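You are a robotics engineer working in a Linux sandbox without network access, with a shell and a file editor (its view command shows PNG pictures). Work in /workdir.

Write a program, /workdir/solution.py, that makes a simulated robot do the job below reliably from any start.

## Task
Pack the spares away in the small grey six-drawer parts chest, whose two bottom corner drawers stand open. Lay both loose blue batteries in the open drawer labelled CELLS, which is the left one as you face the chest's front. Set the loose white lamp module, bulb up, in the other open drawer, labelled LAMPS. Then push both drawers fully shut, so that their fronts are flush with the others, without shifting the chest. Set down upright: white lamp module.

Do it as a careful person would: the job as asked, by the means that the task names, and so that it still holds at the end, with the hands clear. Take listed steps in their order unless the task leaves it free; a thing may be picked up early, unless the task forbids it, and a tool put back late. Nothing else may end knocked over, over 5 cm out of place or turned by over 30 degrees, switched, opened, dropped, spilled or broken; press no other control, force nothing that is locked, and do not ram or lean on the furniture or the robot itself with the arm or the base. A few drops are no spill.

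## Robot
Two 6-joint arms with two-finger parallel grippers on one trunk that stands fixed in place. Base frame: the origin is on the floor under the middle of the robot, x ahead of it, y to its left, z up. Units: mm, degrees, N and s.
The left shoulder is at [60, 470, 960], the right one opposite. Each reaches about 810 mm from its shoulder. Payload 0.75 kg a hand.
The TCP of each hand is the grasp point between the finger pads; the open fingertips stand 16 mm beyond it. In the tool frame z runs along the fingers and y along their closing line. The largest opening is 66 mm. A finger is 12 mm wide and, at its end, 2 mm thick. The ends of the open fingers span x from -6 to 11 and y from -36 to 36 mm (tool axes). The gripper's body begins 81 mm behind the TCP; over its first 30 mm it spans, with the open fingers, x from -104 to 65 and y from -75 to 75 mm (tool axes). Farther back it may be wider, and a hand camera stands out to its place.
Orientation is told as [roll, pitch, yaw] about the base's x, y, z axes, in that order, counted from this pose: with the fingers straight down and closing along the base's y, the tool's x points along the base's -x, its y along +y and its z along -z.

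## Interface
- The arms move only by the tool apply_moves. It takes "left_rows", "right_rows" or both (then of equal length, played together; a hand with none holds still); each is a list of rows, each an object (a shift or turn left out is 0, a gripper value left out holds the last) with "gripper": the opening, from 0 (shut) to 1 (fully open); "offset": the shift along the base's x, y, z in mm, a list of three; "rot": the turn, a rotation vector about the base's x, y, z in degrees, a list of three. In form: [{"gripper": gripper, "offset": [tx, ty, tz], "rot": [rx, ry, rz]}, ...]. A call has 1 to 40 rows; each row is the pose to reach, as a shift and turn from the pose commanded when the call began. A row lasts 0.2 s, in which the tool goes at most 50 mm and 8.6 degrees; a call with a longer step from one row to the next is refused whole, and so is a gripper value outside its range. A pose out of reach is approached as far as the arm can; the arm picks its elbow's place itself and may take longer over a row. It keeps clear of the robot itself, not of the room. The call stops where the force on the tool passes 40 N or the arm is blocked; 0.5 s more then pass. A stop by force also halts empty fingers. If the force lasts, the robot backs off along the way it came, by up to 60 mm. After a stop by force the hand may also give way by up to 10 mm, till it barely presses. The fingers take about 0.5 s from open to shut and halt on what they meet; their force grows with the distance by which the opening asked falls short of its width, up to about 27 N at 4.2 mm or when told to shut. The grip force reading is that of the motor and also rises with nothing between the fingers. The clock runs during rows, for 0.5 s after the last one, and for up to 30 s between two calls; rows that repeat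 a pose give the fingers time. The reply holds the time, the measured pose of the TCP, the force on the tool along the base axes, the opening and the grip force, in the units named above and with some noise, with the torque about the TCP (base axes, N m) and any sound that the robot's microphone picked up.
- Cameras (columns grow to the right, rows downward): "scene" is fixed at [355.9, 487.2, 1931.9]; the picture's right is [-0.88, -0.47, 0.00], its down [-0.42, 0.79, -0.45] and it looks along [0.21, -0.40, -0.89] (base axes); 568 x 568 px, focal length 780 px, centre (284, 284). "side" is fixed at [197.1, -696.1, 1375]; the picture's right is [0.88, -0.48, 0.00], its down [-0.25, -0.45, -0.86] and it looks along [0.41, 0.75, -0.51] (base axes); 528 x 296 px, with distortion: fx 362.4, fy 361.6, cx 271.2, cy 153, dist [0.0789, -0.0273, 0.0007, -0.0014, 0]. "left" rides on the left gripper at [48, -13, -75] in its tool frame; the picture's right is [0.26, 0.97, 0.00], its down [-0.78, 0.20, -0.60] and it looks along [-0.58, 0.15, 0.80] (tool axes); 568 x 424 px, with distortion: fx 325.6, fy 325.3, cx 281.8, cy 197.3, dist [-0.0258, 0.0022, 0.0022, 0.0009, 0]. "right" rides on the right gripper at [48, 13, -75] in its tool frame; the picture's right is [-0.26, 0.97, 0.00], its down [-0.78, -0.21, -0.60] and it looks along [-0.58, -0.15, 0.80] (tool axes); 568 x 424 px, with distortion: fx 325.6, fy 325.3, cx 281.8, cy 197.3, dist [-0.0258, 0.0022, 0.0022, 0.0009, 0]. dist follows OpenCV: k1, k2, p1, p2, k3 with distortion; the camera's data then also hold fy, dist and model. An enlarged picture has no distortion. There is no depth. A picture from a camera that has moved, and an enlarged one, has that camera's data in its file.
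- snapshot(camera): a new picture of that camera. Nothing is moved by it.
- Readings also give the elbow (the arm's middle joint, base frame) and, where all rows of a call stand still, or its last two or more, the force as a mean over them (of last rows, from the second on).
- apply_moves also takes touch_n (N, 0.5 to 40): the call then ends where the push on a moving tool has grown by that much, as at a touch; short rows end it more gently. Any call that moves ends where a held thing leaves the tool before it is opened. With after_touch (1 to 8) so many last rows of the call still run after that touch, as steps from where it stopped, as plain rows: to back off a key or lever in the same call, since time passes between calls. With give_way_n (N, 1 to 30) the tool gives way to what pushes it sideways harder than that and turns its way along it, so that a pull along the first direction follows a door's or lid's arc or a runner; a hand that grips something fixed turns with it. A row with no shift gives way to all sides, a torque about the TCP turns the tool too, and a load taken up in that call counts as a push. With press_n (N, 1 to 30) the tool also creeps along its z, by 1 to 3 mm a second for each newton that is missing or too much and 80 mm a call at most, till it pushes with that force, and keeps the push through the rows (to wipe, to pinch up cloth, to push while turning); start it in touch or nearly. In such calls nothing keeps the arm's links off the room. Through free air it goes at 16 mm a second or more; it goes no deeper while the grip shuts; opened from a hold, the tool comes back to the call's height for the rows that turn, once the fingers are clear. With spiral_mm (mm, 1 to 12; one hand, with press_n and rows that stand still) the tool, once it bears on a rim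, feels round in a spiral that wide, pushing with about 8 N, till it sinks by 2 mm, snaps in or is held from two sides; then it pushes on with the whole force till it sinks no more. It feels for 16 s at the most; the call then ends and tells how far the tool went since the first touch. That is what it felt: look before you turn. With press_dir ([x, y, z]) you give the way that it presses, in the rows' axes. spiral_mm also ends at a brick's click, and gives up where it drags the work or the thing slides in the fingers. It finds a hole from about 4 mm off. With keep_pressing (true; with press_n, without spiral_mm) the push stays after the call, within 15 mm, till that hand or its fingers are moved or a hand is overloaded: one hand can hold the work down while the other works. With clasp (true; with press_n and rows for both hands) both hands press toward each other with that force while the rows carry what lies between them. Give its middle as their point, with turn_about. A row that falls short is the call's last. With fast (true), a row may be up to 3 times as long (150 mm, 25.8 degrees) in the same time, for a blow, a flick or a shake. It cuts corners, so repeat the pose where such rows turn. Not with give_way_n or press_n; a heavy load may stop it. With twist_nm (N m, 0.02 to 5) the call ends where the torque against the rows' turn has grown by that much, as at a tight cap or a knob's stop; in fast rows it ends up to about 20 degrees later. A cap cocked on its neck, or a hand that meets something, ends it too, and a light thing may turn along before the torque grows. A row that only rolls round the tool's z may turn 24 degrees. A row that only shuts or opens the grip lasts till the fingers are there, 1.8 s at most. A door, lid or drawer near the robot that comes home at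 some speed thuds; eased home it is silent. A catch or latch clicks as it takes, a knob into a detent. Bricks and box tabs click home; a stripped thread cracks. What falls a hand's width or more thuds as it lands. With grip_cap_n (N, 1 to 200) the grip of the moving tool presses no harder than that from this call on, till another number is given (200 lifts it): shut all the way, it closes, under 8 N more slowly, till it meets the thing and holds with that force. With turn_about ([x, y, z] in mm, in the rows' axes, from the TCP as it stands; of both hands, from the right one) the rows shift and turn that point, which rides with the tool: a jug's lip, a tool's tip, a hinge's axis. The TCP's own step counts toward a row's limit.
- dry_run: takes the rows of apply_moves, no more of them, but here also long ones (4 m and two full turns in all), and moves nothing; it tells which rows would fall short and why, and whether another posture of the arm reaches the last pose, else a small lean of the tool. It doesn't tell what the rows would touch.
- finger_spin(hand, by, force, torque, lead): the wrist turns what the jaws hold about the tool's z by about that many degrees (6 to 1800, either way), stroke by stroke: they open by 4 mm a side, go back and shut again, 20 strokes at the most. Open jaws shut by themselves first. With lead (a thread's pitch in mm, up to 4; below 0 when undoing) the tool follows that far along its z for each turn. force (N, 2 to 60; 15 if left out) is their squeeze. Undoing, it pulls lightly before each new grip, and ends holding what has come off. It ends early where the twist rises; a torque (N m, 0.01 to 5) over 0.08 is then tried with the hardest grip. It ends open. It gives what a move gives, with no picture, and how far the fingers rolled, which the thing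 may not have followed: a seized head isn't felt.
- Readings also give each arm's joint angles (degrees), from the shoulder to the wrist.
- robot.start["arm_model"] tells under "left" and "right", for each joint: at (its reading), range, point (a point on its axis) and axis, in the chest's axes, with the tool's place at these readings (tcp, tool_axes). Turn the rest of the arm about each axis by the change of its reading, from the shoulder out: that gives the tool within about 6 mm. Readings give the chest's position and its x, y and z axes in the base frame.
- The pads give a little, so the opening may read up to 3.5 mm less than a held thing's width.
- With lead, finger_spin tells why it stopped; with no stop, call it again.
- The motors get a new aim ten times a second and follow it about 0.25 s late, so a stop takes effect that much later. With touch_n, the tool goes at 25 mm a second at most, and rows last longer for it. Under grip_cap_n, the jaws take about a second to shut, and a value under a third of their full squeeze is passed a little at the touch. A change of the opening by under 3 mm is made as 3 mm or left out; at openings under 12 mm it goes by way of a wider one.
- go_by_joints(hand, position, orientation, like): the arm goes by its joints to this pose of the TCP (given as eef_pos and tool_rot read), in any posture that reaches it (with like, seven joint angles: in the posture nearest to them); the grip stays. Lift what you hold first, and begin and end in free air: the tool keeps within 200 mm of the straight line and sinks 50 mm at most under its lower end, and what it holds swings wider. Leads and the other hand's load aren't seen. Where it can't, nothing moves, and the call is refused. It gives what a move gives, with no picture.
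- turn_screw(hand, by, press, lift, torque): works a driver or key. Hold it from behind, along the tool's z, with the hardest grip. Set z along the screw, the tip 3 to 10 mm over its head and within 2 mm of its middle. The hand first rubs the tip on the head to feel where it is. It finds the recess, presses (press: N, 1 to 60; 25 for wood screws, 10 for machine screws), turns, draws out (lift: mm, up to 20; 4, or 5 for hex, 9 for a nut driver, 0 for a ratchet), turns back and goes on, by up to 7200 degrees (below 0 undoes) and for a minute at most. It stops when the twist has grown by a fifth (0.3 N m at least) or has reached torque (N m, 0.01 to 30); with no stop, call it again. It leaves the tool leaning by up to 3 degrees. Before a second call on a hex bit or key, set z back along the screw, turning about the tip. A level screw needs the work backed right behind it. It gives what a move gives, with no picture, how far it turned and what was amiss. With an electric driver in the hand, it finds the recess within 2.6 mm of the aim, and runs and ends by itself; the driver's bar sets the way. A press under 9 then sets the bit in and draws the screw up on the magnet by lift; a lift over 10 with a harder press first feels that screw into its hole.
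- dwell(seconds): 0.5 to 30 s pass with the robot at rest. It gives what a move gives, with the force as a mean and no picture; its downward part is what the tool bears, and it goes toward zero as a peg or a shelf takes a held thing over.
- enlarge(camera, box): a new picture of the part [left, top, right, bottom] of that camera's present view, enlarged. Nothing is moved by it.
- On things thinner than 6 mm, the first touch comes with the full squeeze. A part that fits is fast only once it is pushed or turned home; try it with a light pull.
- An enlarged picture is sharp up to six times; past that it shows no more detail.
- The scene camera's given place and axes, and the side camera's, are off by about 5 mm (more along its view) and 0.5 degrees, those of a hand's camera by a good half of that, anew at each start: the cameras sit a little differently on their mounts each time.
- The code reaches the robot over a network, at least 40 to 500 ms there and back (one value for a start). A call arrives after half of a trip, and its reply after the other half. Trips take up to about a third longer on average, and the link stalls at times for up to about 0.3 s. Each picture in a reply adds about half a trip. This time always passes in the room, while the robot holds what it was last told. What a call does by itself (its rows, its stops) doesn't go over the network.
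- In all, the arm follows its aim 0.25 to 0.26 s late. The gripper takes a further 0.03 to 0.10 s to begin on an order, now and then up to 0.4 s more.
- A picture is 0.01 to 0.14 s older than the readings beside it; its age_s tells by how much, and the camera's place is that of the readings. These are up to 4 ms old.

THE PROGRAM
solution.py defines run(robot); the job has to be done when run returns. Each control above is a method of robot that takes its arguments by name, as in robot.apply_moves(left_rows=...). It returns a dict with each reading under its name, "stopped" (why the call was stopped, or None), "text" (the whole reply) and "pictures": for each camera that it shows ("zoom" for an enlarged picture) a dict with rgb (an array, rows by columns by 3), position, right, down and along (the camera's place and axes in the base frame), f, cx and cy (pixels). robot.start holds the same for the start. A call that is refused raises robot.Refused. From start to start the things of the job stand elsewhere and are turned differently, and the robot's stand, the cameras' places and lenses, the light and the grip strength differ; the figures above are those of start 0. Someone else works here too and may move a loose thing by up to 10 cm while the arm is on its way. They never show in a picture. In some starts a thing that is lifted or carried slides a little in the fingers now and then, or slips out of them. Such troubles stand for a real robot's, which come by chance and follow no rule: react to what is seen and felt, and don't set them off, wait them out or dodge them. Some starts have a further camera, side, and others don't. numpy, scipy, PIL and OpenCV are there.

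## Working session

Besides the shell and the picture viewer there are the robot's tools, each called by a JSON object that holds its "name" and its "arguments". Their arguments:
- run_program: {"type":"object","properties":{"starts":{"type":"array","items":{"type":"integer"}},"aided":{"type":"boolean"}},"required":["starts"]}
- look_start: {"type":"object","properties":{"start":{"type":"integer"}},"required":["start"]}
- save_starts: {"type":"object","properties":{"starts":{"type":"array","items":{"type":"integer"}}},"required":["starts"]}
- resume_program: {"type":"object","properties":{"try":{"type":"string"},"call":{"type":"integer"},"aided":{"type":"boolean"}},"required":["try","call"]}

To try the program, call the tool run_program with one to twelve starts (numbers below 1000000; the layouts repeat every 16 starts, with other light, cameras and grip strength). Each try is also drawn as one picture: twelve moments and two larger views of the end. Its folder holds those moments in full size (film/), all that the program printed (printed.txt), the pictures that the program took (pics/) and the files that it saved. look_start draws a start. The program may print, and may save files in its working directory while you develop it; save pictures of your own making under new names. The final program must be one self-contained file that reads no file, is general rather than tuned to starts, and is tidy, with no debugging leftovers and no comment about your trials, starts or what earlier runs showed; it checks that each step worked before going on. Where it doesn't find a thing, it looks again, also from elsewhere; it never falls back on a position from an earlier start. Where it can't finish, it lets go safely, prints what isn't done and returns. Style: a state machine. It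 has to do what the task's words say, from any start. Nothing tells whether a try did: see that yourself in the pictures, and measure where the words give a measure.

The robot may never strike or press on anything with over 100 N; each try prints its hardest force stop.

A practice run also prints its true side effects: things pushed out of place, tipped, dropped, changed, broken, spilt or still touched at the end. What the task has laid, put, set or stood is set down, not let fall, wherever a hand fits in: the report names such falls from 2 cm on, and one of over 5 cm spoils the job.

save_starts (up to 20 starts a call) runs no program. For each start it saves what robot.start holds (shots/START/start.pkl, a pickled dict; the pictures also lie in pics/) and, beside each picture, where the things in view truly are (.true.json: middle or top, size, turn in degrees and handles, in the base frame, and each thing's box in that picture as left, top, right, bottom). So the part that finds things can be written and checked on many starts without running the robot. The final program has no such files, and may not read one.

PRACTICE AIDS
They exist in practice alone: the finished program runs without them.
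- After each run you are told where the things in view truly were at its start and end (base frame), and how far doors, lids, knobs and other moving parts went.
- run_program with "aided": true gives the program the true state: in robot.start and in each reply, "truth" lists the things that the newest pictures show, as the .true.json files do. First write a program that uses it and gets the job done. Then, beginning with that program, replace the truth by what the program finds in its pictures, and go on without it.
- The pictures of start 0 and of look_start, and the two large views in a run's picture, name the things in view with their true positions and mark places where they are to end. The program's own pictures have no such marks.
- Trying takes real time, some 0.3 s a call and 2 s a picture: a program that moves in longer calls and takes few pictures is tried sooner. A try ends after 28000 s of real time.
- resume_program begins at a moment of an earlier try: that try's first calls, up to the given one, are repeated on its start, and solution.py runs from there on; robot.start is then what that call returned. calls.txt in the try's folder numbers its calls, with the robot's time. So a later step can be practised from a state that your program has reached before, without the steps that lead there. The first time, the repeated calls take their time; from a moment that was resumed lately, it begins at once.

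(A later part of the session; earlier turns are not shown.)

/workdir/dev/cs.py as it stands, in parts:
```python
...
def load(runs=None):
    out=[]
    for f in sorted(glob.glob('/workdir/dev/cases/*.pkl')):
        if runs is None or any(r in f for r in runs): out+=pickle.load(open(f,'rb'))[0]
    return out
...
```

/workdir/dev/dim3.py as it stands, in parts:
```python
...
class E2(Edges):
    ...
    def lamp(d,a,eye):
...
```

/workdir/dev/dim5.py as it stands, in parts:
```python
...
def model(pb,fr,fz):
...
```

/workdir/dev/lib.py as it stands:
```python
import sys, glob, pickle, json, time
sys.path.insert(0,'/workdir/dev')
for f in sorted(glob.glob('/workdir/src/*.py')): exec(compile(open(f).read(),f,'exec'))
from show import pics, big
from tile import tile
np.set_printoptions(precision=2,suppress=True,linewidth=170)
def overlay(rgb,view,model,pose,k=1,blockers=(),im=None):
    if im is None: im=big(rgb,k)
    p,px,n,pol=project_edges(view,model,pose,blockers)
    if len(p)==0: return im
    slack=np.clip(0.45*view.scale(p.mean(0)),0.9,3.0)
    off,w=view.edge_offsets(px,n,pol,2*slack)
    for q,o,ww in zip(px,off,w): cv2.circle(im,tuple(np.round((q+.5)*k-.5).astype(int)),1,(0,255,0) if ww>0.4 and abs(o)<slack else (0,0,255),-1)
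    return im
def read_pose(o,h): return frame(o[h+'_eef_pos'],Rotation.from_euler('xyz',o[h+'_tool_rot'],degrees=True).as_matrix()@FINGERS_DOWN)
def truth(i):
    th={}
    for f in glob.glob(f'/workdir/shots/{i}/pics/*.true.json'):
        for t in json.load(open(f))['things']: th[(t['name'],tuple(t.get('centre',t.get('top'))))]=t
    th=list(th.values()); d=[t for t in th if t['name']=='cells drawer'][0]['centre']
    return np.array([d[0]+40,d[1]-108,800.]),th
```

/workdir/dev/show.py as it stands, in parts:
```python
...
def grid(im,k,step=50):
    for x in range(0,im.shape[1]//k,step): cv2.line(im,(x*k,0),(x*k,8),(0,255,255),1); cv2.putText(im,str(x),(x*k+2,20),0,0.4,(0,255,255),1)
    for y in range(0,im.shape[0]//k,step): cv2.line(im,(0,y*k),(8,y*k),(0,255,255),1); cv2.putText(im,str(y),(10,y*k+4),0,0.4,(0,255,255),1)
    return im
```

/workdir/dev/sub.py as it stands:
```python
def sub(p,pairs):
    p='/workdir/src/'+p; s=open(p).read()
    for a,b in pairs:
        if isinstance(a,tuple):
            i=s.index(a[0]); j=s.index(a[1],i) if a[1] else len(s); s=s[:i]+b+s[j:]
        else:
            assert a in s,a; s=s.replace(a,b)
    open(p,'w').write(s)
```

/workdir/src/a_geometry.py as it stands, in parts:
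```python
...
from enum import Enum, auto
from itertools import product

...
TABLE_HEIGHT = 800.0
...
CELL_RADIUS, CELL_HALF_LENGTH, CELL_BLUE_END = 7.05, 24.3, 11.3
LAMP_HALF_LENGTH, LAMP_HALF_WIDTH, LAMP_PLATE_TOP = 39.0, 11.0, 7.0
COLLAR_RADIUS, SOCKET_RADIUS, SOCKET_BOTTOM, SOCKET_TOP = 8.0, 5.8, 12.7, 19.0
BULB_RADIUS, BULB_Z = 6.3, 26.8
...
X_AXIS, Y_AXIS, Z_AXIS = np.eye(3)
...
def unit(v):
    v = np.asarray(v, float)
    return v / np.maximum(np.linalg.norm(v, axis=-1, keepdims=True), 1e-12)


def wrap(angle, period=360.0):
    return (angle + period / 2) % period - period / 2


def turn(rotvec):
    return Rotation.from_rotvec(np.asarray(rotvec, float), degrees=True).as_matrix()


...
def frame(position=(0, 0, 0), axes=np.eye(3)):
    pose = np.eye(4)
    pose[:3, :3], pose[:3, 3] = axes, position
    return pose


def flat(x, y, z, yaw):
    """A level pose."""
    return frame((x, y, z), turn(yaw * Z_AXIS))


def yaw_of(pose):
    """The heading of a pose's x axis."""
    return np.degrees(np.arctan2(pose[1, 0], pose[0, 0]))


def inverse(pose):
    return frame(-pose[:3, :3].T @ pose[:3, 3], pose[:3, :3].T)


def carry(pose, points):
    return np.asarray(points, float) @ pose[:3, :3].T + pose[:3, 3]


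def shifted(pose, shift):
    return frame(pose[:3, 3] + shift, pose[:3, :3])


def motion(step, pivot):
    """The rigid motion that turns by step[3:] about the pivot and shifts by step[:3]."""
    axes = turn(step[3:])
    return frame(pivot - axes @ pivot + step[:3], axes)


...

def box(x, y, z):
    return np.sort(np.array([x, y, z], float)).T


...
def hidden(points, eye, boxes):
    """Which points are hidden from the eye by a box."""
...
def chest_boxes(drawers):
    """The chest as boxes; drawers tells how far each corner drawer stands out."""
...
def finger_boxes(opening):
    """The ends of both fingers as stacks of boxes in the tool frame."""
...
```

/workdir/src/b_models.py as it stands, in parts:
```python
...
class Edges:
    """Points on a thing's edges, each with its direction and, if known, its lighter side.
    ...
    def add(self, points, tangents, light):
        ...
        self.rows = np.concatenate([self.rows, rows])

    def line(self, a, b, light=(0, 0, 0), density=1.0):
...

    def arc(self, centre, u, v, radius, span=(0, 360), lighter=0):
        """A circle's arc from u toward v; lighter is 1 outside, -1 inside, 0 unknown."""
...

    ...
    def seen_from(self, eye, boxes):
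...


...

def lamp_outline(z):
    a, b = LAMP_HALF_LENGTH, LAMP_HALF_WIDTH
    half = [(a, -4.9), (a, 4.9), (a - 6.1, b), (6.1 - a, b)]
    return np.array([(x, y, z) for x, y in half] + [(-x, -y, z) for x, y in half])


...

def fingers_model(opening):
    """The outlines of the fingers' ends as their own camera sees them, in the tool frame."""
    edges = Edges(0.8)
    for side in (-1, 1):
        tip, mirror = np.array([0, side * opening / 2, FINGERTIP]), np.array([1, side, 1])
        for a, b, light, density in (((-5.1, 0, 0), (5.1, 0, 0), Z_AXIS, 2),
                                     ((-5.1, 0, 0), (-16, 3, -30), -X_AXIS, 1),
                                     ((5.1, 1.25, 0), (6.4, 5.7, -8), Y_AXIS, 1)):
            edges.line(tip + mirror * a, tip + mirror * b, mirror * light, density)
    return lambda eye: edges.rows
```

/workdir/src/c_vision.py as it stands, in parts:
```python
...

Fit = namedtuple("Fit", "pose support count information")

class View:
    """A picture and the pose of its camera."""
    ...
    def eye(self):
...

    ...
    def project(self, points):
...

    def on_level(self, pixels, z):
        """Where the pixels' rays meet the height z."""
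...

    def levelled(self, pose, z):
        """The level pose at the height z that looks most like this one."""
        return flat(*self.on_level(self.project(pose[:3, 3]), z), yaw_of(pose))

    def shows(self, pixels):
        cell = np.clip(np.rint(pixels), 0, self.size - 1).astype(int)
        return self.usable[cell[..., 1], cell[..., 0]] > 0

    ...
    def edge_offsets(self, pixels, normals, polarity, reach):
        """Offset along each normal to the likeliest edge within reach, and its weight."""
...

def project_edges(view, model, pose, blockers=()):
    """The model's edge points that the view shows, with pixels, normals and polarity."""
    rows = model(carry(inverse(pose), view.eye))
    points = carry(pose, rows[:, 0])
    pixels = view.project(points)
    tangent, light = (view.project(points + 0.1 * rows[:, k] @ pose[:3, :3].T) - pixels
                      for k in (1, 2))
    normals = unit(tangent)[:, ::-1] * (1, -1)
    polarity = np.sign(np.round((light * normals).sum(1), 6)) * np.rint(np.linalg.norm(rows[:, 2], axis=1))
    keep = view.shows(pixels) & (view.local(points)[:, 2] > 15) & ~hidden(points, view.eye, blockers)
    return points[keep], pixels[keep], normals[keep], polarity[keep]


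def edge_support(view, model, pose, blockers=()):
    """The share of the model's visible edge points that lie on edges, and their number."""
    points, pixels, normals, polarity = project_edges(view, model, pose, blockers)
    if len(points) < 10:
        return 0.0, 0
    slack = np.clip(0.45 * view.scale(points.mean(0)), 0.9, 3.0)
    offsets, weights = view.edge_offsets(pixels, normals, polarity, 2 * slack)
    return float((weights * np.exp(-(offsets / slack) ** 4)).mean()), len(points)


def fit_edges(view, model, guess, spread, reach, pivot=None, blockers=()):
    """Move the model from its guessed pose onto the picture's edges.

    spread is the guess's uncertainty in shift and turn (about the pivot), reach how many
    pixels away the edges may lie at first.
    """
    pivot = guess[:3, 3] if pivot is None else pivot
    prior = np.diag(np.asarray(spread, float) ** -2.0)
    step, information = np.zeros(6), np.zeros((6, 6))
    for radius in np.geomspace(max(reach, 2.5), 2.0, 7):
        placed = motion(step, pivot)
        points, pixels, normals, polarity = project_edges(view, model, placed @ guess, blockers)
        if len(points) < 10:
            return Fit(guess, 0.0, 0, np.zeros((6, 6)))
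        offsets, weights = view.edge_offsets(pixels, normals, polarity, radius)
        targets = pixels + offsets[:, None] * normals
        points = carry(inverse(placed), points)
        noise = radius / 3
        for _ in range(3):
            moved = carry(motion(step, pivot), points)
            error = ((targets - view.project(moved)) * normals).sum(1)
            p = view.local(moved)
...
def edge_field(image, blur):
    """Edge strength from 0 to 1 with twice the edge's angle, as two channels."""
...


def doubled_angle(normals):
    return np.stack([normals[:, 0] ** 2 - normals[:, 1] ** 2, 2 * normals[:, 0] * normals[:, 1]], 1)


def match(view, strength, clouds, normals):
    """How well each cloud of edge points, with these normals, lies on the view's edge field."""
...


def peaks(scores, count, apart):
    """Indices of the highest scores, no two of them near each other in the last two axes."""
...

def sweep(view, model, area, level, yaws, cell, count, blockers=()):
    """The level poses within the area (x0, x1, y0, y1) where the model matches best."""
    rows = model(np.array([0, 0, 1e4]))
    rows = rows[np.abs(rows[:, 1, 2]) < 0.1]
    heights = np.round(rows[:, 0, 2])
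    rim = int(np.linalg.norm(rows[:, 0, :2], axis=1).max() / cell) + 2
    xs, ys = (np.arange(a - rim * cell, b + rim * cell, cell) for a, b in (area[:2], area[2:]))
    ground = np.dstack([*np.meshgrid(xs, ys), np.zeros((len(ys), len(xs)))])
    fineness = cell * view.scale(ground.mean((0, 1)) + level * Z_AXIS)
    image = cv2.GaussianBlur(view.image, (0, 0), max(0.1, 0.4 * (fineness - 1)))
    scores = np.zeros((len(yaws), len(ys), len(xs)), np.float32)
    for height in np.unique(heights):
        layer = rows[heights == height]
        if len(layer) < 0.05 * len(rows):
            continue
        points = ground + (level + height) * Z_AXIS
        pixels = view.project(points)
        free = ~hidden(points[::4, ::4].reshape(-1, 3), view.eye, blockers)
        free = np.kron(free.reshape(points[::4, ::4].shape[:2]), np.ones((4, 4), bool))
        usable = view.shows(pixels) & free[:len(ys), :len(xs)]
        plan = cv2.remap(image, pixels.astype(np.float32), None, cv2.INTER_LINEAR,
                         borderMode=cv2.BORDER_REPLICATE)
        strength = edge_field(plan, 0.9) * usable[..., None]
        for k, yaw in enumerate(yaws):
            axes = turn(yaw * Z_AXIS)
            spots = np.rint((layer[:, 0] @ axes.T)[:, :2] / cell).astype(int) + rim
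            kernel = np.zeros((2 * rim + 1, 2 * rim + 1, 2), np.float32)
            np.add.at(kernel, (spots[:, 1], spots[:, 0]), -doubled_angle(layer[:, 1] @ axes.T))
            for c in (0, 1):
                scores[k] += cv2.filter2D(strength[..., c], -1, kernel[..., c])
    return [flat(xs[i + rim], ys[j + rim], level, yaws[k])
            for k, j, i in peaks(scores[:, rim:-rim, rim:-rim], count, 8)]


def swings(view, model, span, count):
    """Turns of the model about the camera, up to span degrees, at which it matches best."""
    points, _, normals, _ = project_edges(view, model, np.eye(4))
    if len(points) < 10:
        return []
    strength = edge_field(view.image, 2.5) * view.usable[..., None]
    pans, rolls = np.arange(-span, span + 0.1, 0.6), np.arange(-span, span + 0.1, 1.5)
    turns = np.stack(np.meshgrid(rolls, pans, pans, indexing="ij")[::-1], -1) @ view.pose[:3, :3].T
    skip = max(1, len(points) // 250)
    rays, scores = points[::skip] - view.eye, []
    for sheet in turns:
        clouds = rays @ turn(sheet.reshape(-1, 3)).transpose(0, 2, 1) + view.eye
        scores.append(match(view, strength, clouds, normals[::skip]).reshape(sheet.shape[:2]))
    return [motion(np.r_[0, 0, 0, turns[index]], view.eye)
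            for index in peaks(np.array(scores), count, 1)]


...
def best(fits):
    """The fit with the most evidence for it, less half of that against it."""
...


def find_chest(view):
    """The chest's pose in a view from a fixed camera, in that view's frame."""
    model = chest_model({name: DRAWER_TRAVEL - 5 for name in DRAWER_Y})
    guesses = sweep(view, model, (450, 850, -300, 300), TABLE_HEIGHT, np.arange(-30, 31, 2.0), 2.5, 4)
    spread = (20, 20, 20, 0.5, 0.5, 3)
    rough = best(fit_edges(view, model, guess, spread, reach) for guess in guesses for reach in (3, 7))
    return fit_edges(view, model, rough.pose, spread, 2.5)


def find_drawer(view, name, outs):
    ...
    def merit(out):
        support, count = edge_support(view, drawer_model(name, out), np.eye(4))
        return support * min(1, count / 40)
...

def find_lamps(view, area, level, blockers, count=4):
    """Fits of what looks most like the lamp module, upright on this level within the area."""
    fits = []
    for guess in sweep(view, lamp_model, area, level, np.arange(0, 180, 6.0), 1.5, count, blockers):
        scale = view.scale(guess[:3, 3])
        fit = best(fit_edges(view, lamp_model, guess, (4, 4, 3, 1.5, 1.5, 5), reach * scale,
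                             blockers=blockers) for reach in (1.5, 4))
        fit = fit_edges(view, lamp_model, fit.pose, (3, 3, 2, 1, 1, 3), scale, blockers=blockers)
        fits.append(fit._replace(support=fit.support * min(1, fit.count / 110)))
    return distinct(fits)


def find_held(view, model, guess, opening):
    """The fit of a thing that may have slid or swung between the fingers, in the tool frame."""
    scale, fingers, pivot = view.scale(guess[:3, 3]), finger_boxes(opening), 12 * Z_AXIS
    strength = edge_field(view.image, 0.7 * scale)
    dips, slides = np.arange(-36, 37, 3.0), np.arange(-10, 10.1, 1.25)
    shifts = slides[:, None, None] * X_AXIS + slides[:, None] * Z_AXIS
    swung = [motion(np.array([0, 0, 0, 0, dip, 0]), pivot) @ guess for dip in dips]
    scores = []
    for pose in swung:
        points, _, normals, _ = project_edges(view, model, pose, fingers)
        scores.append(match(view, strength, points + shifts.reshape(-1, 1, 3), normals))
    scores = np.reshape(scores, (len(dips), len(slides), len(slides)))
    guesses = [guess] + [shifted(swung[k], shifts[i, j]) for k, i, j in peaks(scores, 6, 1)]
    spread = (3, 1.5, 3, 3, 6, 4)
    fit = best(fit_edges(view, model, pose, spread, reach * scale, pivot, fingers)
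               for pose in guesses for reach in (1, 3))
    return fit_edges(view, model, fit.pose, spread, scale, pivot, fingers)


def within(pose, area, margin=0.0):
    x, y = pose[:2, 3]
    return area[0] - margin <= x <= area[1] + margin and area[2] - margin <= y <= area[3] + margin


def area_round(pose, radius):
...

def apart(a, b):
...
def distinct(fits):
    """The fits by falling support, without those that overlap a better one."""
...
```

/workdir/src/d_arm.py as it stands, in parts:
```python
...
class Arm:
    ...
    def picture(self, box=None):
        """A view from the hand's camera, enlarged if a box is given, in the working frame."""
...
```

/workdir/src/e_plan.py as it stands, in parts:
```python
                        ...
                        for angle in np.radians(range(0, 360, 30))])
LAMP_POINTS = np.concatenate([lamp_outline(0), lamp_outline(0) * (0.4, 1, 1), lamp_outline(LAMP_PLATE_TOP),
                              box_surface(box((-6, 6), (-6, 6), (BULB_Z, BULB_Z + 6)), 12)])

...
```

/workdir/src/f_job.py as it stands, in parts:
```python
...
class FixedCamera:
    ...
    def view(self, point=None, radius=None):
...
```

View /workdir/dev/v.png

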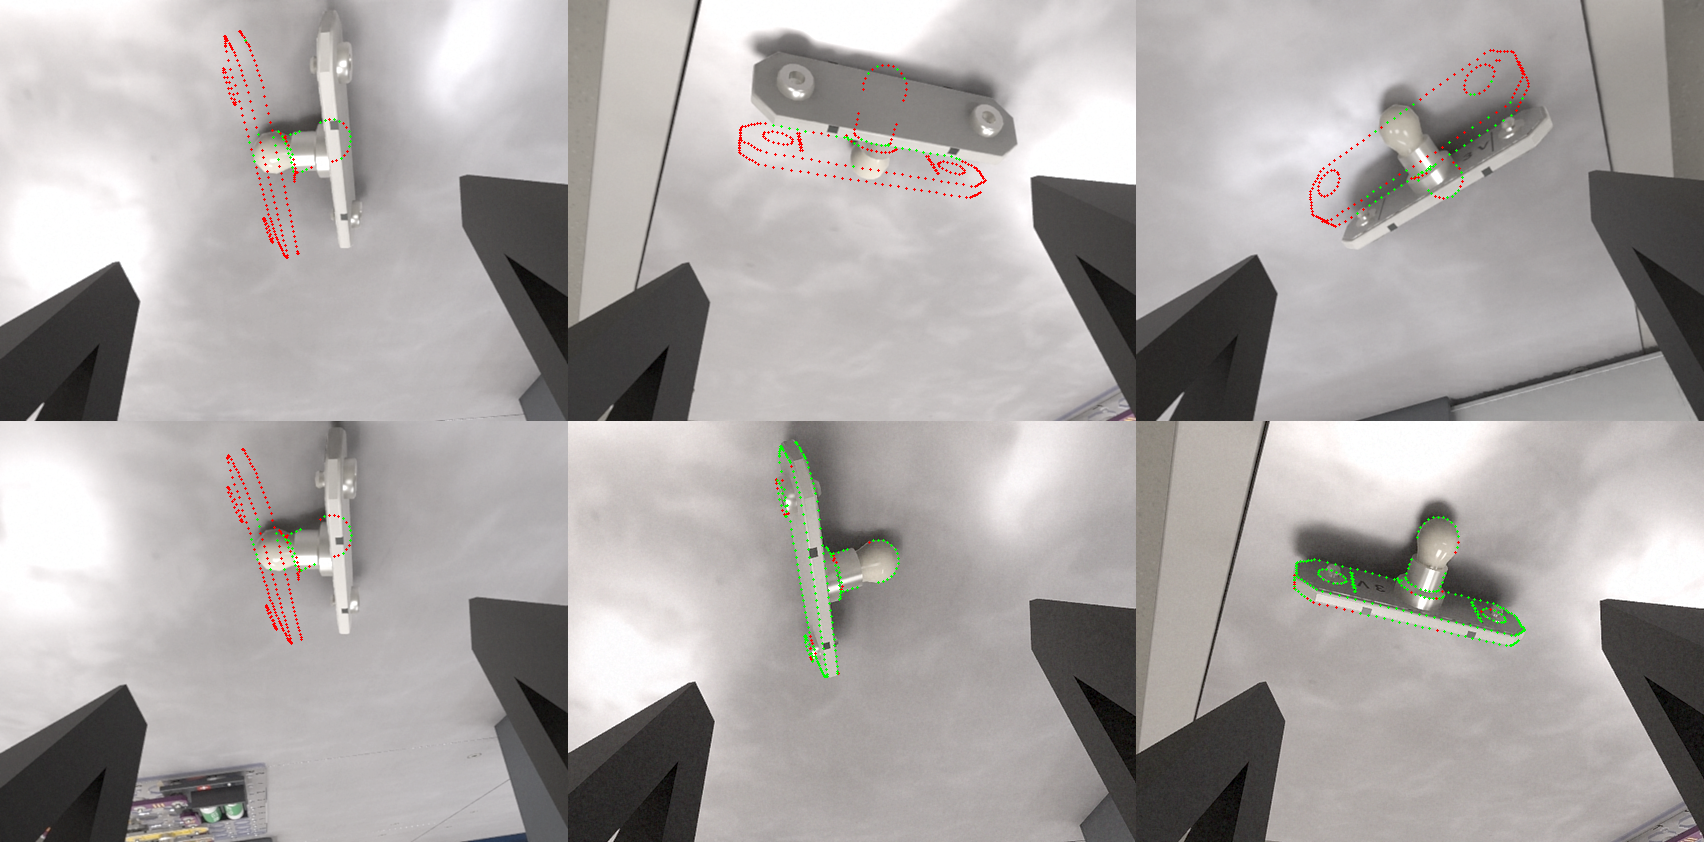

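```bash
cd /workdir/dev; python3 - <<'E'
from sub import sub
sub('a_geometry.py',[
("LAMP_HALF_LENGTH, LAMP_HALF_WIDTH, LAMP_PLATE_TOP = 39.0, 11.0, 7.0\n",
 "PLATE_HALF_LENGTH, PLATE_HALF_WIDTH, PLATE_CHAMFER = 39.0, 11.0, 6.1\nPLATE_BOTTOM, PLATE_TOP, STUD_X, STUD_RADIUS = 3.1, 7.0, 28.2, 4.4\n"),
("def box(x, y, z):", '''# How the spares rest on a level at the origin; a tipped lamp lies on its plate's edge and bulb.
LYING, UPRIGHT, TIPPED = flat(0, 0, CELL_RADIUS, 0), np.eye(4), frame((0, 0, 12.4), turn((104, 0, 0)))


def is_tipped(lamp):
    return lamp[2, 2] < 0.5


def box(x, y, z):'''),
])
sub('b_models.py',[
(("def lamp_outline(z):","def fingers_model"),'''def plate_outline(z):
    a, b, cut = PLATE_HALF_LENGTH, PLATE_HALF_WIDTH, PLATE_CHAMFER
    half = [(a, cut - b), (a, b - cut), (a - cut, b), (cut - a, b)]
    return np.array([(x, y, z) for x, y in half] + [(-x, -y, z) for x, y in half])


PLATE_BOXES = [box((-x, x), (-y, y), (PLATE_BOTTOM, PLATE_TOP)) for x, y, _ in plate_outline(0)[1:3]]


def lamp_model(eye):
    """The lamp module about the point midway between its two feet."""
    edges = Edges(1.5)
    sight = unit(eye - BULB_Z * Z_AXIS)
    side = unit(np.cross(Z_AXIS, sight + 1e-6 * X_AXIS))
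    steep = abs(sight[2]) > 0.85
    for z in (PLATE_TOP, PLATE_BOTTOM) if sight[2] < BOTTOM else (PLATE_TOP,):
        corners = plate_outline(z)
        for a, b in zip(corners, np.roll(corners, -1, 0)):
            edges.line(a, b, density=0.6 if np.linalg.norm(b - a) > 20 else 1.2)
    for s in (-1, 1):
        if sight[2] > 0.2:
            for x, light in ((21.3, -1), (21.8, 1)):
                edges.line((s * x, -7.5, 7.4), (s * x, 7.5, 7.4), s * light * X_AXIS, density=0.7)
        if abs(sight[2]) > 0.2:
            edges.arc(np.array([s * STUD_X, 0, 7.45 if sight[2] > 0 else 0]), X_AXIS, Y_AXIS, STUD_RADIUS)
    if not steep:
        for radius, z in ((COLLAR_RADIUS, 11.5), (SOCKET_RADIUS, SOCKET_BOTTOM)):
            edges.arc(z * Z_AXIS, np.cross(side, Z_AXIS), side, radius, (-85, 85))
    edges.rows = edges.seen_from(eye, [box((-4, 4), (-4, 4), (PLATE_TOP, BULB_Z + 5))])
    edges.arc(BULB_Z * Z_AXIS, np.cross(sight, side), side, BULB_RADIUS, (0, 360) if steep else (-110, 110))
    if not steep:
        for rim in (SOCKET_RADIUS * side, -SOCKET_RADIUS * side):
            edges.line(rim + SOCKET_BOTTOM * Z_AXIS, rim + SOCKET_TOP * Z_AXIS)
    return edges.seen_from(eye, PLATE_BOXES)

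BOTTOM = 0.35

''')])
sub('c_vision.py',[
(("    def levelled(self","    def shows"),'''    def rested(self, pose, level, rests):
        """The pose, resting on this level in one of these ways, that looks most like the given one."""
        rest = max(rests, key=lambda rest: rest[2, :3] @ pose[2, :3])
        x, y, _ = self.on_level(self.project(pose[:3, 3]), level + rest[2, 3])
        return flat(x, y, level, yaw_of(pose)) @ rest

'''),
(("def sweep(","    rim = int"),'''def sweep(view, model, rest, area, level, yaws, cell, count, blockers=()):
    """The poses within the area (x0, x1, y0, y1) where the model, resting so, matches best."""
    rows = model(carry(inverse(rest), 1e4 * Z_AXIS)) @ rest[:3, :3].T
    rows = rows[np.abs(rows[:, 1, 2]) < 0.3]
    tiers = np.round(rows[:, 0, 2] / 3)
'''),
('''    for height in np.unique(heights):
        layer = rows[heights == height]
''','''    for tier in np.unique(tiers):
        layer = rows[tiers == tier]
'''),
("(level + height) * Z_AXIS\n        pixels","(level + rest[2, 3] + layer[:, 0, 2].mean()) * Z_AXIS\n        pixels"),
("level, yaws[k])\n","level, yaws[k]) @ rest\n"),
("    guesses = sweep(view, model, (450, 850, -300, 300), TABLE_HEIGHT, np.arange(-30, 31, 2.0), 2.5, 4)\n",
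 "    guesses = sweep(view, model, UPRIGHT, (450, 850, -300, 300), TABLE_HEIGHT,\n                    np.arange(-30, 31, 2.0), 2.5, 4)\n"),
(("def find_lamps(","def find_held"),'''def find_lamps(view, area, level, blockers):
    """Fits of what looks most like the lamp module, upright or tipped on this level within the area."""
    fits = []
    for rest, period in ((UPRIGHT, 180), (TIPPED, 360)):
        for guess in sweep(view, lamp_model, rest, area, level, np.arange(0, period, 6.0), 1.5, 4, blockers):
            scale = view.scale(guess[:3, 3])
            fit = best(fit_edges(view, lamp_model, pose, (4, 4, 3, 1.5, 1.5, 5), reach * scale,
                                 blockers=blockers) for reach in (1.5, 4)
                       for pose in ([guess, guess @ inverse(rest) @ flat(0, 0, 0, 180) @ rest] if FLIP and period==360 else [guess]))
            fit = fit_edges(view, lamp_model, fit.pose, (3, 3, 2, 1, 1, 3), scale, blockers=blockers)
            fits.append(fit._replace(support=fit.support * min(1, fit.count / 110)))
    return distinct(fits)

FLIP=0

'''),
])
sub('e_plan.py',[("LAMP_POINTS = np.concatenate([lamp_outline(0), lamp_outline(0) * (0.4, 1, 1), lamp_outline(LAMP_PLATE_TOP),\n","LAMP_POINTS = np.concatenate([plate_outline(0), plate_outline(0) * (0.4, 1, 1), plate_outline(PLATE_TOP),\n")])
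E
cat > t_tip.py <<'E'
from lib import *
G=lamp_model.__globals__; G['BOTTOM']=float(sys.argv[1]); G['FLIP']=int(sys.argv[2])
B=chest_boxes({'CELLS':120,'LAMPS':120})
for r,O,flip in (('012_start19',(605,50,800),180),('012_start25',(655,-50,800),0)):
    V=pickle.load(open(f'/workdir/runs/{r}/views.pkl','rb'))
    t=[t for t in V[0]['truth'] if t['name']=='lamp module'][0]
    g=flat(*(np.array(t['centre'])-O)[:2],0,t['yaw']+flip)@TIPPED@frame((0,0,-16.3)); g[2,3]=12.4
    for k in range(12):
        v=View(V[k]['picture']); v.pose=V[k]['pose']; v.usable=V[k]['usable']; t0=time.time()
        o=find_lamps(v,(-150,165,-520,-150) if k in(4,6,8,10) else area_round(g,45),0,B)
        print(k,'%.1fs'%(time.time()-t0),[(round(f.support,2),'T' if is_tipped(f.pose) else 'U',int(apart(f.pose,g)),int(wrap(yaw_of(f.pose)-yaw_of(g)))) for f in o[:3]])
E
python3 t_tip.py 0.35 0
```

```text
0 1.0s [(0.41, 'T', 4, -8), (0.2, 'U', 30, 0), (0.19, 'U', 37, 5)]
1 1.1s [(0.36, 'U', 5, 0), (0.15, 'T', 42, -61)]
2 1.1s [(0.85, 'T', 0, 0), (0.36, 'T', 13, 177)]
3 1.0s [(0.38, 'T', 16, -8), (0.33, 'U', 32, -5), (0.24, 'U', 28, 0)]
4 3.7s [(0.67, 'T', 84, -101), (0.46, 'T', 55, -101), (0.31, 'U', 65, 78)]
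5 1.1s [(0.43, 'T', 9, 0), (0.27, 'T', 17, 173), (0.18, 'U', 49, 113)]
6 3.7s [(0.21, 'U', 16, 27), (0.16, 'T', 98, -8), (0.13, 'T', 243, -103)]
7 1.1s [(0.84, 'T', 0, 0), (0.25, 'U', 23, 0), (0.12, 'T', 37, 172)]
8 3.6s [(0.64, 'T', 144, -100), (0.48, 'T', 55, -100), (0.24, 'U', 26, 155)]
9 1.1s [(0.76, 'T', 1, 0), (0.31, 'T', 15, 179), (0.17, 'U', 45, 78)]
10 3.5s [(0.57, 'T', 140, -99), (0.48, 'T', 110, 86), (0.47, 'U', 7, 3)]
11 1.0s [(0.53, 'U', 2, 0), (0.24, 'T', 20, -2)]
0 1.0s [(0.81, 'T', 1, 0), (0.31, 'U', 28, -162), (0.26, 'U', 34, -179)]
1 1.1s [(0.56, 'T', 1, -1), (0.39, 'T', 14, -179), (0.27, 'U', 43, 176)]
2 1.1s [(0.37, 'T', 17, -179), (0.31, 'T', 15, -179), (0.18, 'U', 26, 175)]
3 1.1s [(0.84, 'T', 2, 0), (0.3, 'U', 30, 177)]
4 3.8s [(0.8, 'T', 80, 84), (0.49, 'T', 54, 84), (0.31, 'U', 78, -94)]
5 1.1s [(0.53, 'T', 3, 0), (0.42, 'T', 17, -179), (0.29, 'U', 44, 174)]
6 3.8s [(0.78, 'T', 1, 0), (0.21, 'U', 225, -90), (0.19, 'U', 31, -153)]
7 1.1s [(0.85, 'T', 1, 0), (0.24, 'T', 12, -174), (0.16, 'U', 42, -165)]
8 3.5s [(0.66, 'T', 118, 85), (0.52, 'T', 54, 85), (0.46, 'T', 152, 85)]
9 1.1s [(0.84, 'T', 0, 0), (0.5, 'T', 15, -179), (0.13, 'T', 33, 176)]
10 3.6s [(0.69, 'T', 213, -97), (0.47, 'U', 19, 179), (0.43, 'U', 154, -94)]
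11 1.1s [(0.47, 'T', 14, 179), (0.42, 'T', 3, 6), (0.25, 'T', 32, 173)]
```

```bash
cd /workdir/dev; cat t_scene.py; python3 - <<'E'
from sub import sub
sub('c_vision.py',[
('"pose support count information"','"pose support weakest count information"'),
(("def edge_support(","def fit_edges"),'''def edge_support(view, model, pose, blockers=()):
    """The share of the model's visible edge points that lie on edges of the picture.

    Also gives that share among the edges of the worst direction, and the points' number.
    """
    points, pixels, normals, polarity = project_edges(view, model, pose, blockers)
    if len(points) < 10:
        return 0.0, 0.0, 0
    slack = np.clip(0.45 * view.scale(points.mean(0)), 0.9, 3.0)
    offsets, weights = view.edge_offsets(pixels, normals, polarity, 2 * slack)
    met, alike = weights * np.exp(-(offsets / slack) ** 4), likeness(normals)
    return met.mean(), (alike @ met / alike.sum(1)).min(), len(points)


'''),
("Fit(guess, 0.0, 0, np.zeros((6, 6)))","Fit(guess, 0.0, 0.0, 0, np.zeros((6, 6)))"),
("        support, count = edge_support(view, drawer_model","        support, _, count = edge_support(view, drawer_model"),
('''def doubled_angle(normals):
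    return np.stack([normals[:, 0] ** 2 - normals[:, 1] ** 2, 2 * normals[:, 0] * normals[:, 1]], 1)


''',''),
("def project_edges(",'''def doubled_angle(directions):
    x, y = directions.T
    return np.stack([x * x - y * y, 2 * x * y], 1)


def likeness(directions):
    """How nearly parallel each two of these directions are, from 0 to 1."""
    return (directions @ directions.T) ** 4


def project_edges('''),
(("def sweep(","def swings"),'''def sweep(view, model, rest, area, level, yaws, cell, count, blockers=()):
    """The poses within the area (x0, x1, y0, y1) where the model, resting so, matches best.

    The picture is laid out on level planes at several heights, and matched with the edges
    near each. Edges of a rare direction count more.
    """
    rim = int(np.linalg.norm(model(1e4 * Z_AXIS)[:, 0], axis=1).max() / cell) + 5
    xs, ys = (np.arange(a - rim * cell, b + rim * cell, cell) for a, b in (area[:2], area[2:]))
    ground = np.dstack([*np.meshgrid(xs, ys), np.full((len(ys), len(xs)), level)])
    shown = view.shows(view.project(ground))
    if not shown.any():
        return []
    middle = ground[shown].mean(0)
    sight = (view.eye - middle) / (view.eye - middle)[2]
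    image = cv2.GaussianBlur(view.image, (0, 0), max(0.1, 0.4 * (cell * view.scale(middle) - 1)))

    @cache
    def field(height):
        points = ground + height * Z_AXIS
        pixels = view.project(points)
        free = ~hidden(points[::4, ::4].reshape(-1, 3), view.eye, blockers)
        free = np.kron(free.reshape(points[::4, ::4].shape[:2]), np.ones((4, 4), bool))
        usable = view.shows(pixels) & free[:len(ys), :len(xs)]
        plan = cv2.remap(image, pixels.astype(np.float32), None, cv2.INTER_LINEAR,
                         borderMode=cv2.BORDER_REPLICATE)
        return cv2.split(edge_field(plan, 0.9) * usable[..., None])

    scores = np.zeros((len(yaws), len(ys), len(xs)), np.float32)
    for score, yaw in zip(scores, yaws):
        pose = flat(*middle, yaw) @ rest
        rows = model(carry(inverse(pose), view.eye))
        points, tangents = carry(pose, rows[:, 0]) - middle, rows[:, 1] @ pose[:3, :3].T
        heights = 4 * cell * np.round(points[:, 2] / (4 * cell))
        spots = np.rint((points - np.outer(points[:, 2] - heights, sight))[:, :2] / cell).astype(int) + rim
        spots = np.clip(spots, 0, 2 * rim)
        tangents = unit(tangents - np.outer(tangents[:, 2], sight))[:, :2]
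        votes = -doubled_angle(tangents) / likeness(tangents).sum(1, keepdims=True) ** POWER
        for height in np.unique(heights):
            kernel, layer = np.zeros((2 * rim + 1, 2 * rim + 1, 2), np.float32), heights == height
            if layer.mean() > 0.05:
                np.add.at(kernel, (spots[layer, 1], spots[layer, 0]), votes[layer])
                score += sum(cv2.filter2D(channel, -1, part)
                             for channel, part in zip(field(height), cv2.split(kernel)))
    return [flat(xs[i + rim], ys[j + rim], level, yaws[k]) @ rest
            for k, j, i in peaks(scores[:, rim:-rim, rim:-rim], count, 8)]

POWER=0.5

'''),
("fit._replace(support=fit.support * min(1, fit.count / 110))","fit._replace(support=min(fit.support, fit.weakest + 0.2) * min(1, fit.count / 110))"),
])
sub('a_geometry.py',[("from itertools import product","from functools import cache\nfrom itertools import product")])
E
sed -i "s/G\['FLIP'\]=int(sys.argv\[2\])/G['FLIP']=int(sys.argv[2]); G['POWER']=float(sys.argv[3])/; s/(round(f.support,2),/('%.2f\/%.2f'%(f.support,f.weakest),/" t_tip.py; python3 --version; (python3 t_tip.py 0.35 0 0.5 > t.txt &  python3 t_tip.py 0.35 0 0.9 > h.txt; wait); paste t.txt h.txt | tr -d "'," | cut -c1-190
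```

```text
exec(open('/workdir/dev/lib.py').read())
for i in map(int,sys.argv[1:]):
    st=pickle.load(open(f'/workdir/shots/{i}/start.pkl','rb')); O,th=truth(i); v=View(st['pictures']['scene']); t0=time.time()
    F=find_chest(v); v.pose=inverse(F.pose)@v.pose; t1=time.time()
    dr={n:find_drawer(v,n,np.arange(0,126,1.5)) for n in DRAWER_Y}; bl=chest_boxes({n:120 for n in DRAWER_Y}); t2=time.time()
    def err(f,n):
        e=min([(np.linalg.norm(np.array(t['centre'][:2])-O[:2]-f.pose[:2,3]),wrap(t['yaw']-yaw_of(f.pose),180)) for t in th if t['name']==n]); return '%.2f:%.0f/%.0f'%(f.support,*e)
    C=find_cells(v,(-170,260,-520,520),0,bl); L=find_lamps(v,(-170,220,-520,-150),0,bl,8)
    print(i,(F.pose[:3,3]-O).round(0),'%.1f s%.2f'%(yaw_of(F.pose),F.support),'dr',np.array(list(dr.values())).ravel().round(1),'C',*[err(f,'battery') for f in C],'L',*[err(f,'lamp module') for f in L[:3]],'t %.1f %.1f %.1f'%(t1-t0,t2-t1,time.time()-t2))
Python 3.13.15
0 1.7s [(0.44/0.42 T 10 -1) (0.21/0.10 U 33 0)]	0 1.7s [(0.36/0.34 T 4 -8) (0.24/0.16 U 22 0)]
1 1.7s [(0.83/0.73 T 1 0) (0.06/0.01 T 53 152)]	1 1.7s [(0.83/0.73 T 1 0) (0.13/0.10 T 40 -78)]
2 1.7s [(0.85/0.84 T 0 0) (0.35/0.25 T 14 179)]	2 1.7s [(0.35/0.23 T 7 7) (0.35/0.25 T 14 179)]
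3 1.7s [(0.55/0.48 T 7 -4) (0.29/0.24 U 41 -6) (0.27/0.20 U 32 0)]	3 1.7s [(0.55/0.48 T 7 -4) (0.29/0.24 U 41 -6) (0.27/0.20 U 32 0)]
4 3.8s [(0.66/0.63 T 1 0) (0.36/0.16 T 127 -79) (0.35/0.16 T 218 -11)]	4 3.9s [(0.66/0.63 T 1 0) (0.35/0.29 U 116 91) (0.30/0.10 T 174 -81)]
5 1.6s [(0.85/0.79 T 1 0) (0.18/0.11 U 49 113) (0.16/0.14 U 33 -5)]	5 1.6s [(0.85/0.80 T 1 0) (0.18/0.11 U 49 113) (0.16/0.14 U 33 -5)]
6 3.7s [(0.25/0.09 T 231 76) (0.24/0.18 U 15 21) (0.18/0.16 T 241 -94)]	6 3.7s [(0.24/0.18 U 15 21) (0.23/0.08 T 233 79) (0.17/0.12 T 41 -173)]
7 1.7s [(0.47/0.38 T 3 -5) (0.27/0.07 T 10 179) (0.08/0.05 U 52 129)]	7 1.6s [(0.83/0.68 T 0 0) (0.12/0.10 U 26 15) (0.11/0.06 T 38 -157)]
8 3.8s [(0.41/0.37 T 2 -3) (0.28/0.23 U 38 -3) (0.26/0.15 T 169 -12)]	8 3.7s [(0.41/0.37 T 2 -3) (0.28/0.23 U 38 -3) (0.26/0.24 T 221 -9)]
9 1.7s [(0.41/0.39 T 2 -3) (0.27/0.19 U 37 -6) (0.22/0.21 U 18 14)]	9 1.7s [(0.41/0.38 T 2 -3) (0.27/0.19 U 37 -6) (0.22/0.21 U 18 14)]
10 3.9s [(0.69/0.65 T 0 0) (0.47/0.30 T 112 -102) (0.35/0.15 U 93 78)]	10 3.8s [(0.69/0.65 T 0 0) (0.41/0.21 T 142 -99) (0.35/0.15 U 93 78)]
11 1.8s [(0.56/0.50 T 0 -2) (0.27/0.20 T 25 -4)]	11 1.7s [(0.56/0.50 T 0 -2) (0.27/0.20 T 25 -4)]
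0 1.8s [(0.39/0.19 T 15 0) (0.34/0.26 T 14 175) (0.15/0.07 U 49 -98)]	0 1.7s [(0.43/0.38 T 4 5) (0.31/0.27 U 28 -162) (0.19/0.16 U 36 173)]
1 1.7s [(0.87/0.85 T 2 0) (0.43/0.35 T 15 178) (0.22/0.05 T 40 -14)]	1 1.7s [(0.87/0.85 T 2 0) (0.43/0.35 T 14 -179) (0.21/0.16 T 40 96)]
2 1.7s [(0.85/0.74 T 0 0) (0.25/0.18 T 14 177)]	2 1.7s [(0.85/0.74 T 0 0)]
3 1.7s [(0.86/0.84 T 1 0) (0.31/0.20 U 47 -25) (0.29/0.18 U 30 -179)]	3 1.7s [(0.86/0.84 T 1 0) (0.31/0.20 U 47 -25) (0.29/0.18 U 30 -179)]
4 3.9s [(0.39/0.26 T 108 103) (0.39/0.19 T 130 101) (0.38/0.18 T 242 173)]	4 3.9s [(0.55/0.53 T 79 89) (0.48/0.46 T 2 5) (0.35/0.30 U 40 177)]
5 1.7s [(0.85/0.84 T 1 0) (0.41/0.21 T 17 -179) (0.29/0.25 U 44 174)]	5 1.8s [(0.43/0.41 T 1 -5) (0.27/0.24 U 25 -38) (0.27/0.17 U 25 -151)]
6 3.8s [(0.32/0.27 T 221 -96) (0.29/0.24 U 16 -23) (0.18/0.10 T 227 84)]	6 3.8s [(0.77/0.69 T 1 0) (0.32/0.27 T 221 -96) (0.17/0.14 U 42 -164)]
7 1.7s [(0.86/0.85 T 1 0) (0.23/0.20 T 24 -167) (0.17/0.13 U 29 -166)]	7 1.6s [(0.86/0.85 T 1 0) (0.17/0.13 U 29 -166) (0.03/0.02 U 35 -62)]
8 3.7s [(0.34/0.19 T 225 174) (0.28/0.21 T 195 166) (0.24/0.04 U 86 -94)]	8 3.7s [(0.38/0.35 T 6 -10) (0.32/0.15 T 202 172) (0.27/0.26 T 218 176)]
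9 1.7s [(0.43/0.41 T 4 -2) (0.35/0.15 T 22 -179) (0.21/0.16 U 41 -10)]	9 1.7s [(0.43/0.41 T 4 -2) (0.33/0.13 T 45 179) (0.21/0.16 U 41 -10)]
10 3.8s [(0.59/0.47 T 14 179) (0.58/0.48 T 182 -97) (0.49/0.30 T 103 -94)]	10 3.8s [(0.59/0.47 T 14 179) (0.30/0.10 U 141 -94) (0.28/0.59 T 158 173)]
11 1.8s [(0.51/0.42 U 8 -179)]	11 1.7s [(0.51/0.42 U 8 -179) (0.25/0.25 T 50 173) (0.18/0.15 T 44 -75)]
```

```bash
cd /workdir/dev; python3 - <<'E'
from sub import sub
sub('c_vision.py',[
("def swings(",'''def nudges(view, model, poses, shifts, count, blockers):
    """The best matches among the poses, each moved by every shift of a grid."""
    strength, scores = view.edge_field(0.7 * view.scale(poses[0][:3, 3])), []
    for pose in poses:
        points, _, normals, _ = project_edges(view, model, pose, blockers)
        scores.append(match(view, strength, points + shifts.reshape(-1, 1, 3), normals))
    scores = np.reshape(scores, (len(poses), *shifts.shape[:2]))
    return [shifted(poses[k], shifts[i, j]) for k, i, j in peaks(scores, count, 1)]


def swings('''.replace("view.edge_field(","edge_field(view.image, ")),
(("def find_lamps(","def within("),'''def find_lamps(view, area, level, blockers):
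    """Fits of what looks most like the lamp module, upright or tipped on this level within the area."""
    fits, steps = [], np.arange(-6, 6.1, 1.2)
    shifts = steps[:, None, None] * X_AXIS + steps[:, None] * Y_AXIS
    for rest, period in ((UPRIGHT, 180), (TIPPED, 360)):
        for guess in sweep(view, lamp_model, rest, area, level, np.arange(0, period, 6.0), 1.5, 3, blockers):
            scale = view.scale(guess[:3, 3])
            poses = [motion(np.array([0, 0, 0, 0, 0, yaw]), guess[:3, 3]) @ guess for yaw in range(-8, 9, 2)]
            fit = best(fit_edges(view, lamp_model, pose, (3, 3, 3, 1.5, 1.5, 3), 1.5 * scale, blockers=blockers)
                       for pose in nudges(view, lamp_model, poses, shifts, 3, blockers))
            fit = fit_edges(view, lamp_model, fit.pose, (3, 3, 2, 1, 1, 3), scale, blockers=blockers)
            fits.append(fit._replace(support=min(fit.support, fit.weakest + 0.15) * min(1, fit.count / 110)))
    return distinct(fits)


def find_held(view, model, guess, opening):
    """The fit of a thing that may have slid or swung between the fingers, in the tool frame."""
    scale, fingers, pivot = view.scale(guess[:3, 3]), finger_boxes(opening), 12 * Z_AXIS
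    slides, spread = np.arange(-10, 10.1, 1.25), (3, 1.5, 3, 3, 6, 4)
    shifts = slides[:, None, None] * X_AXIS + slides[:, None] * Z_AXIS
    swung = [motion(np.array([0, 0, 0, 0, dip, 0]), pivot) @ guess for dip in range(-36, 37, 3)]
    fit = best(fit_edges(view, model, pose, spread, reach * scale, pivot, fingers)
               for pose in [guess] + nudges(view, model, swung, shifts, 6, fingers) for reach in (1, 3))
    return fit_edges(view, model, fit.pose, spread, scale, pivot, fingers)


''')])
E
(python3 t_tip.py 0.35 0 0.5 > t.txt &  python3 t_tip.py 0.35 0 0.75 > h.txt; wait); paste t.txt h.txt | tr -d "'," | cut -c1-190
```

```text
0 2.1s [(0.78/0.72 T 0 0) (0.26/0.14 U 18 0)]	0 2.1s [(0.78/0.72 T 0 0) (0.26/0.15 U 19 0) (0.06/0.02 T 19 -150)]
1 2.1s [(0.83/0.73 T 1 0) (0.09/0.05 T 57 154)]	1 2.0s [(0.83/0.73 T 1 0)]
2 2.1s [(0.85/0.84 T 0 0) (0.37/0.25 T 14 179)]	2 2.0s [(0.85/0.84 T 0 0) (0.37/0.25 T 14 179)]
3 2.0s [(0.81/0.79 T 0 0) (0.27/0.20 U 33 0)]	3 1.9s [(0.81/0.79 T 0 0) (0.27/0.20 U 33 0)]
4 4.2s [(0.66/0.64 T 1 0) (0.43/0.28 U 117 101) (0.35/0.20 T 131 -79)]	4 4.1s [(0.66/0.64 T 1 0) (0.43/0.28 U 117 101) (0.32/0.17 T 161 -89)]
5 2.0s [(0.85/0.80 T 1 0) (0.20/0.15 T 17 20) (0.19/0.11 U 36 0)]	5 1.9s [(0.85/0.80 T 1 0) (0.20/0.15 T 17 20) (0.19/0.11 U 36 0)]
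6 4.1s [(0.27/0.18 T 246 -90) (0.24/0.19 U 24 19) (0.16/0.13 T 111 -7)]	6 4.1s [(0.27/0.17 T 247 -98) (0.25/0.11 T 233 74) (0.24/0.19 U 24 19)]
7 2.1s [(0.83/0.68 T 0 0) (0.18/0.07 U 24 0) (0.09/0.05 T 42 -178)]	7 2.0s [(0.83/0.68 T 0 0) (0.18/0.07 U 24 0) (0.12/0.10 T 38 -54)]
8 4.3s [(0.69/0.62 T 0 0) (0.25/0.20 U 25 152) (0.24/0.13 T 168 -11)]	8 4.4s [(0.69/0.62 T 0 0) (0.25/0.20 U 25 152) (0.24/0.13 T 168 -11)]
9 2.1s [(0.78/0.75 T 1 0) (0.24/0.09 T 19 177)]	9 2.2s [(0.78/0.76 T 1 0) (0.24/0.09 T 19 177)]
10 4.3s [(0.69/0.65 T 1 0) (0.42/0.27 T 112 -101) (0.30/0.15 U 94 78)]	10 4.2s [(0.69/0.65 T 1 0) (0.44/0.29 T 112 -101) (0.30/0.15 U 94 78)]
11 1.9s [(0.83/0.80 T 2 0) (0.31/0.20 T 24 0)]	11 1.9s [(0.83/0.80 T 2 0) (0.31/0.20 T 24 0)]
0 2.0s [(0.81/0.80 T 1 0) (0.30/0.18 U 21 -179) (0.18/0.06 T 34 58)]	0 2.0s [(0.81/0.80 T 1 0) (0.30/0.18 U 21 -179) (0.18/0.06 T 34 58)]
1 2.1s [(0.87/0.85 T 2 0) (0.43/0.41 T 13 176)]	1 2.0s [(0.87/0.85 T 2 0) (0.46/0.40 T 15 179)]
2 2.0s [(0.85/0.74 T 0 0) (0.31/0.22 T 15 -179)]	2 2.0s [(0.85/0.74 T 0 0)]
3 1.9s [(0.86/0.83 T 1 0) (0.33/0.22 U 21 -179)]	3 1.9s [(0.86/0.83 T 1 0) (0.33/0.22 U 21 -179)]
4 4.0s [(0.38/0.23 T 109 109) (0.34/0.19 T 134 97) (0.33/0.24 U 40 -178)]	4 4.1s [(0.36/0.21 T 139 95) (0.33/0.24 U 40 -178) (0.24/0.09 U 70 -94)]
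5 2.0s [(0.84/0.83 T 1 0) (0.38/0.23 T 16 -179) (0.27/0.17 U 42 -176)]	5 2.0s [(0.84/0.83 T 1 0) (0.38/0.23 T 16 -179) (0.18/0.12 T 43 101)]
6 4.1s [(0.35/0.25 T 22 0) (0.20/0.15 T 230 94) (0.18/0.03 T 147 175)]	6 4.0s [(0.77/0.70 T 1 0) (0.31/0.24 T 220 -95) (0.18/0.03 T 147 175)]
7 2.0s [(0.86/0.85 T 1 0) (0.27/0.12 T 20 -172) (0.18/0.15 U 40 -171)]	7 1.9s [(0.86/0.85 T 1 0) (0.18/0.15 U 40 -171) (0.04/0.01 U 37 -71)]
8 4.3s [(0.32/0.18 T 198 174) (0.27/0.12 T 227 173) (0.23/0.20 U 41 0)]	8 4.1s [(0.45/0.42 T 1 -1) (0.35/0.20 T 200 174) (0.23/0.20 U 41 0)]
9 2.1s [(0.84/0.77 T 1 0) (0.36/0.21 T 24 -179) (0.20/0.18 U 26 -156)]	9 2.0s [(0.84/0.77 T 1 0) (0.27/0.12 T 40 -179) (0.25/0.18 U 41 -3)]
10 4.2s [(0.58/0.46 T 14 179) (0.41/0.26 T 175 -95) (0.21/0.06 U 147 -94)]	10 4.2s [(0.58/0.46 T 14 179) (0.49/0.65 T 157 174) (0.21/0.06 U 147 -94)]
11 2.2s [(0.51/0.43 U 8 -178)]	11 2.1s [(0.51/0.43 U 8 -178) (0.31/0.26 T 50 173)]
```

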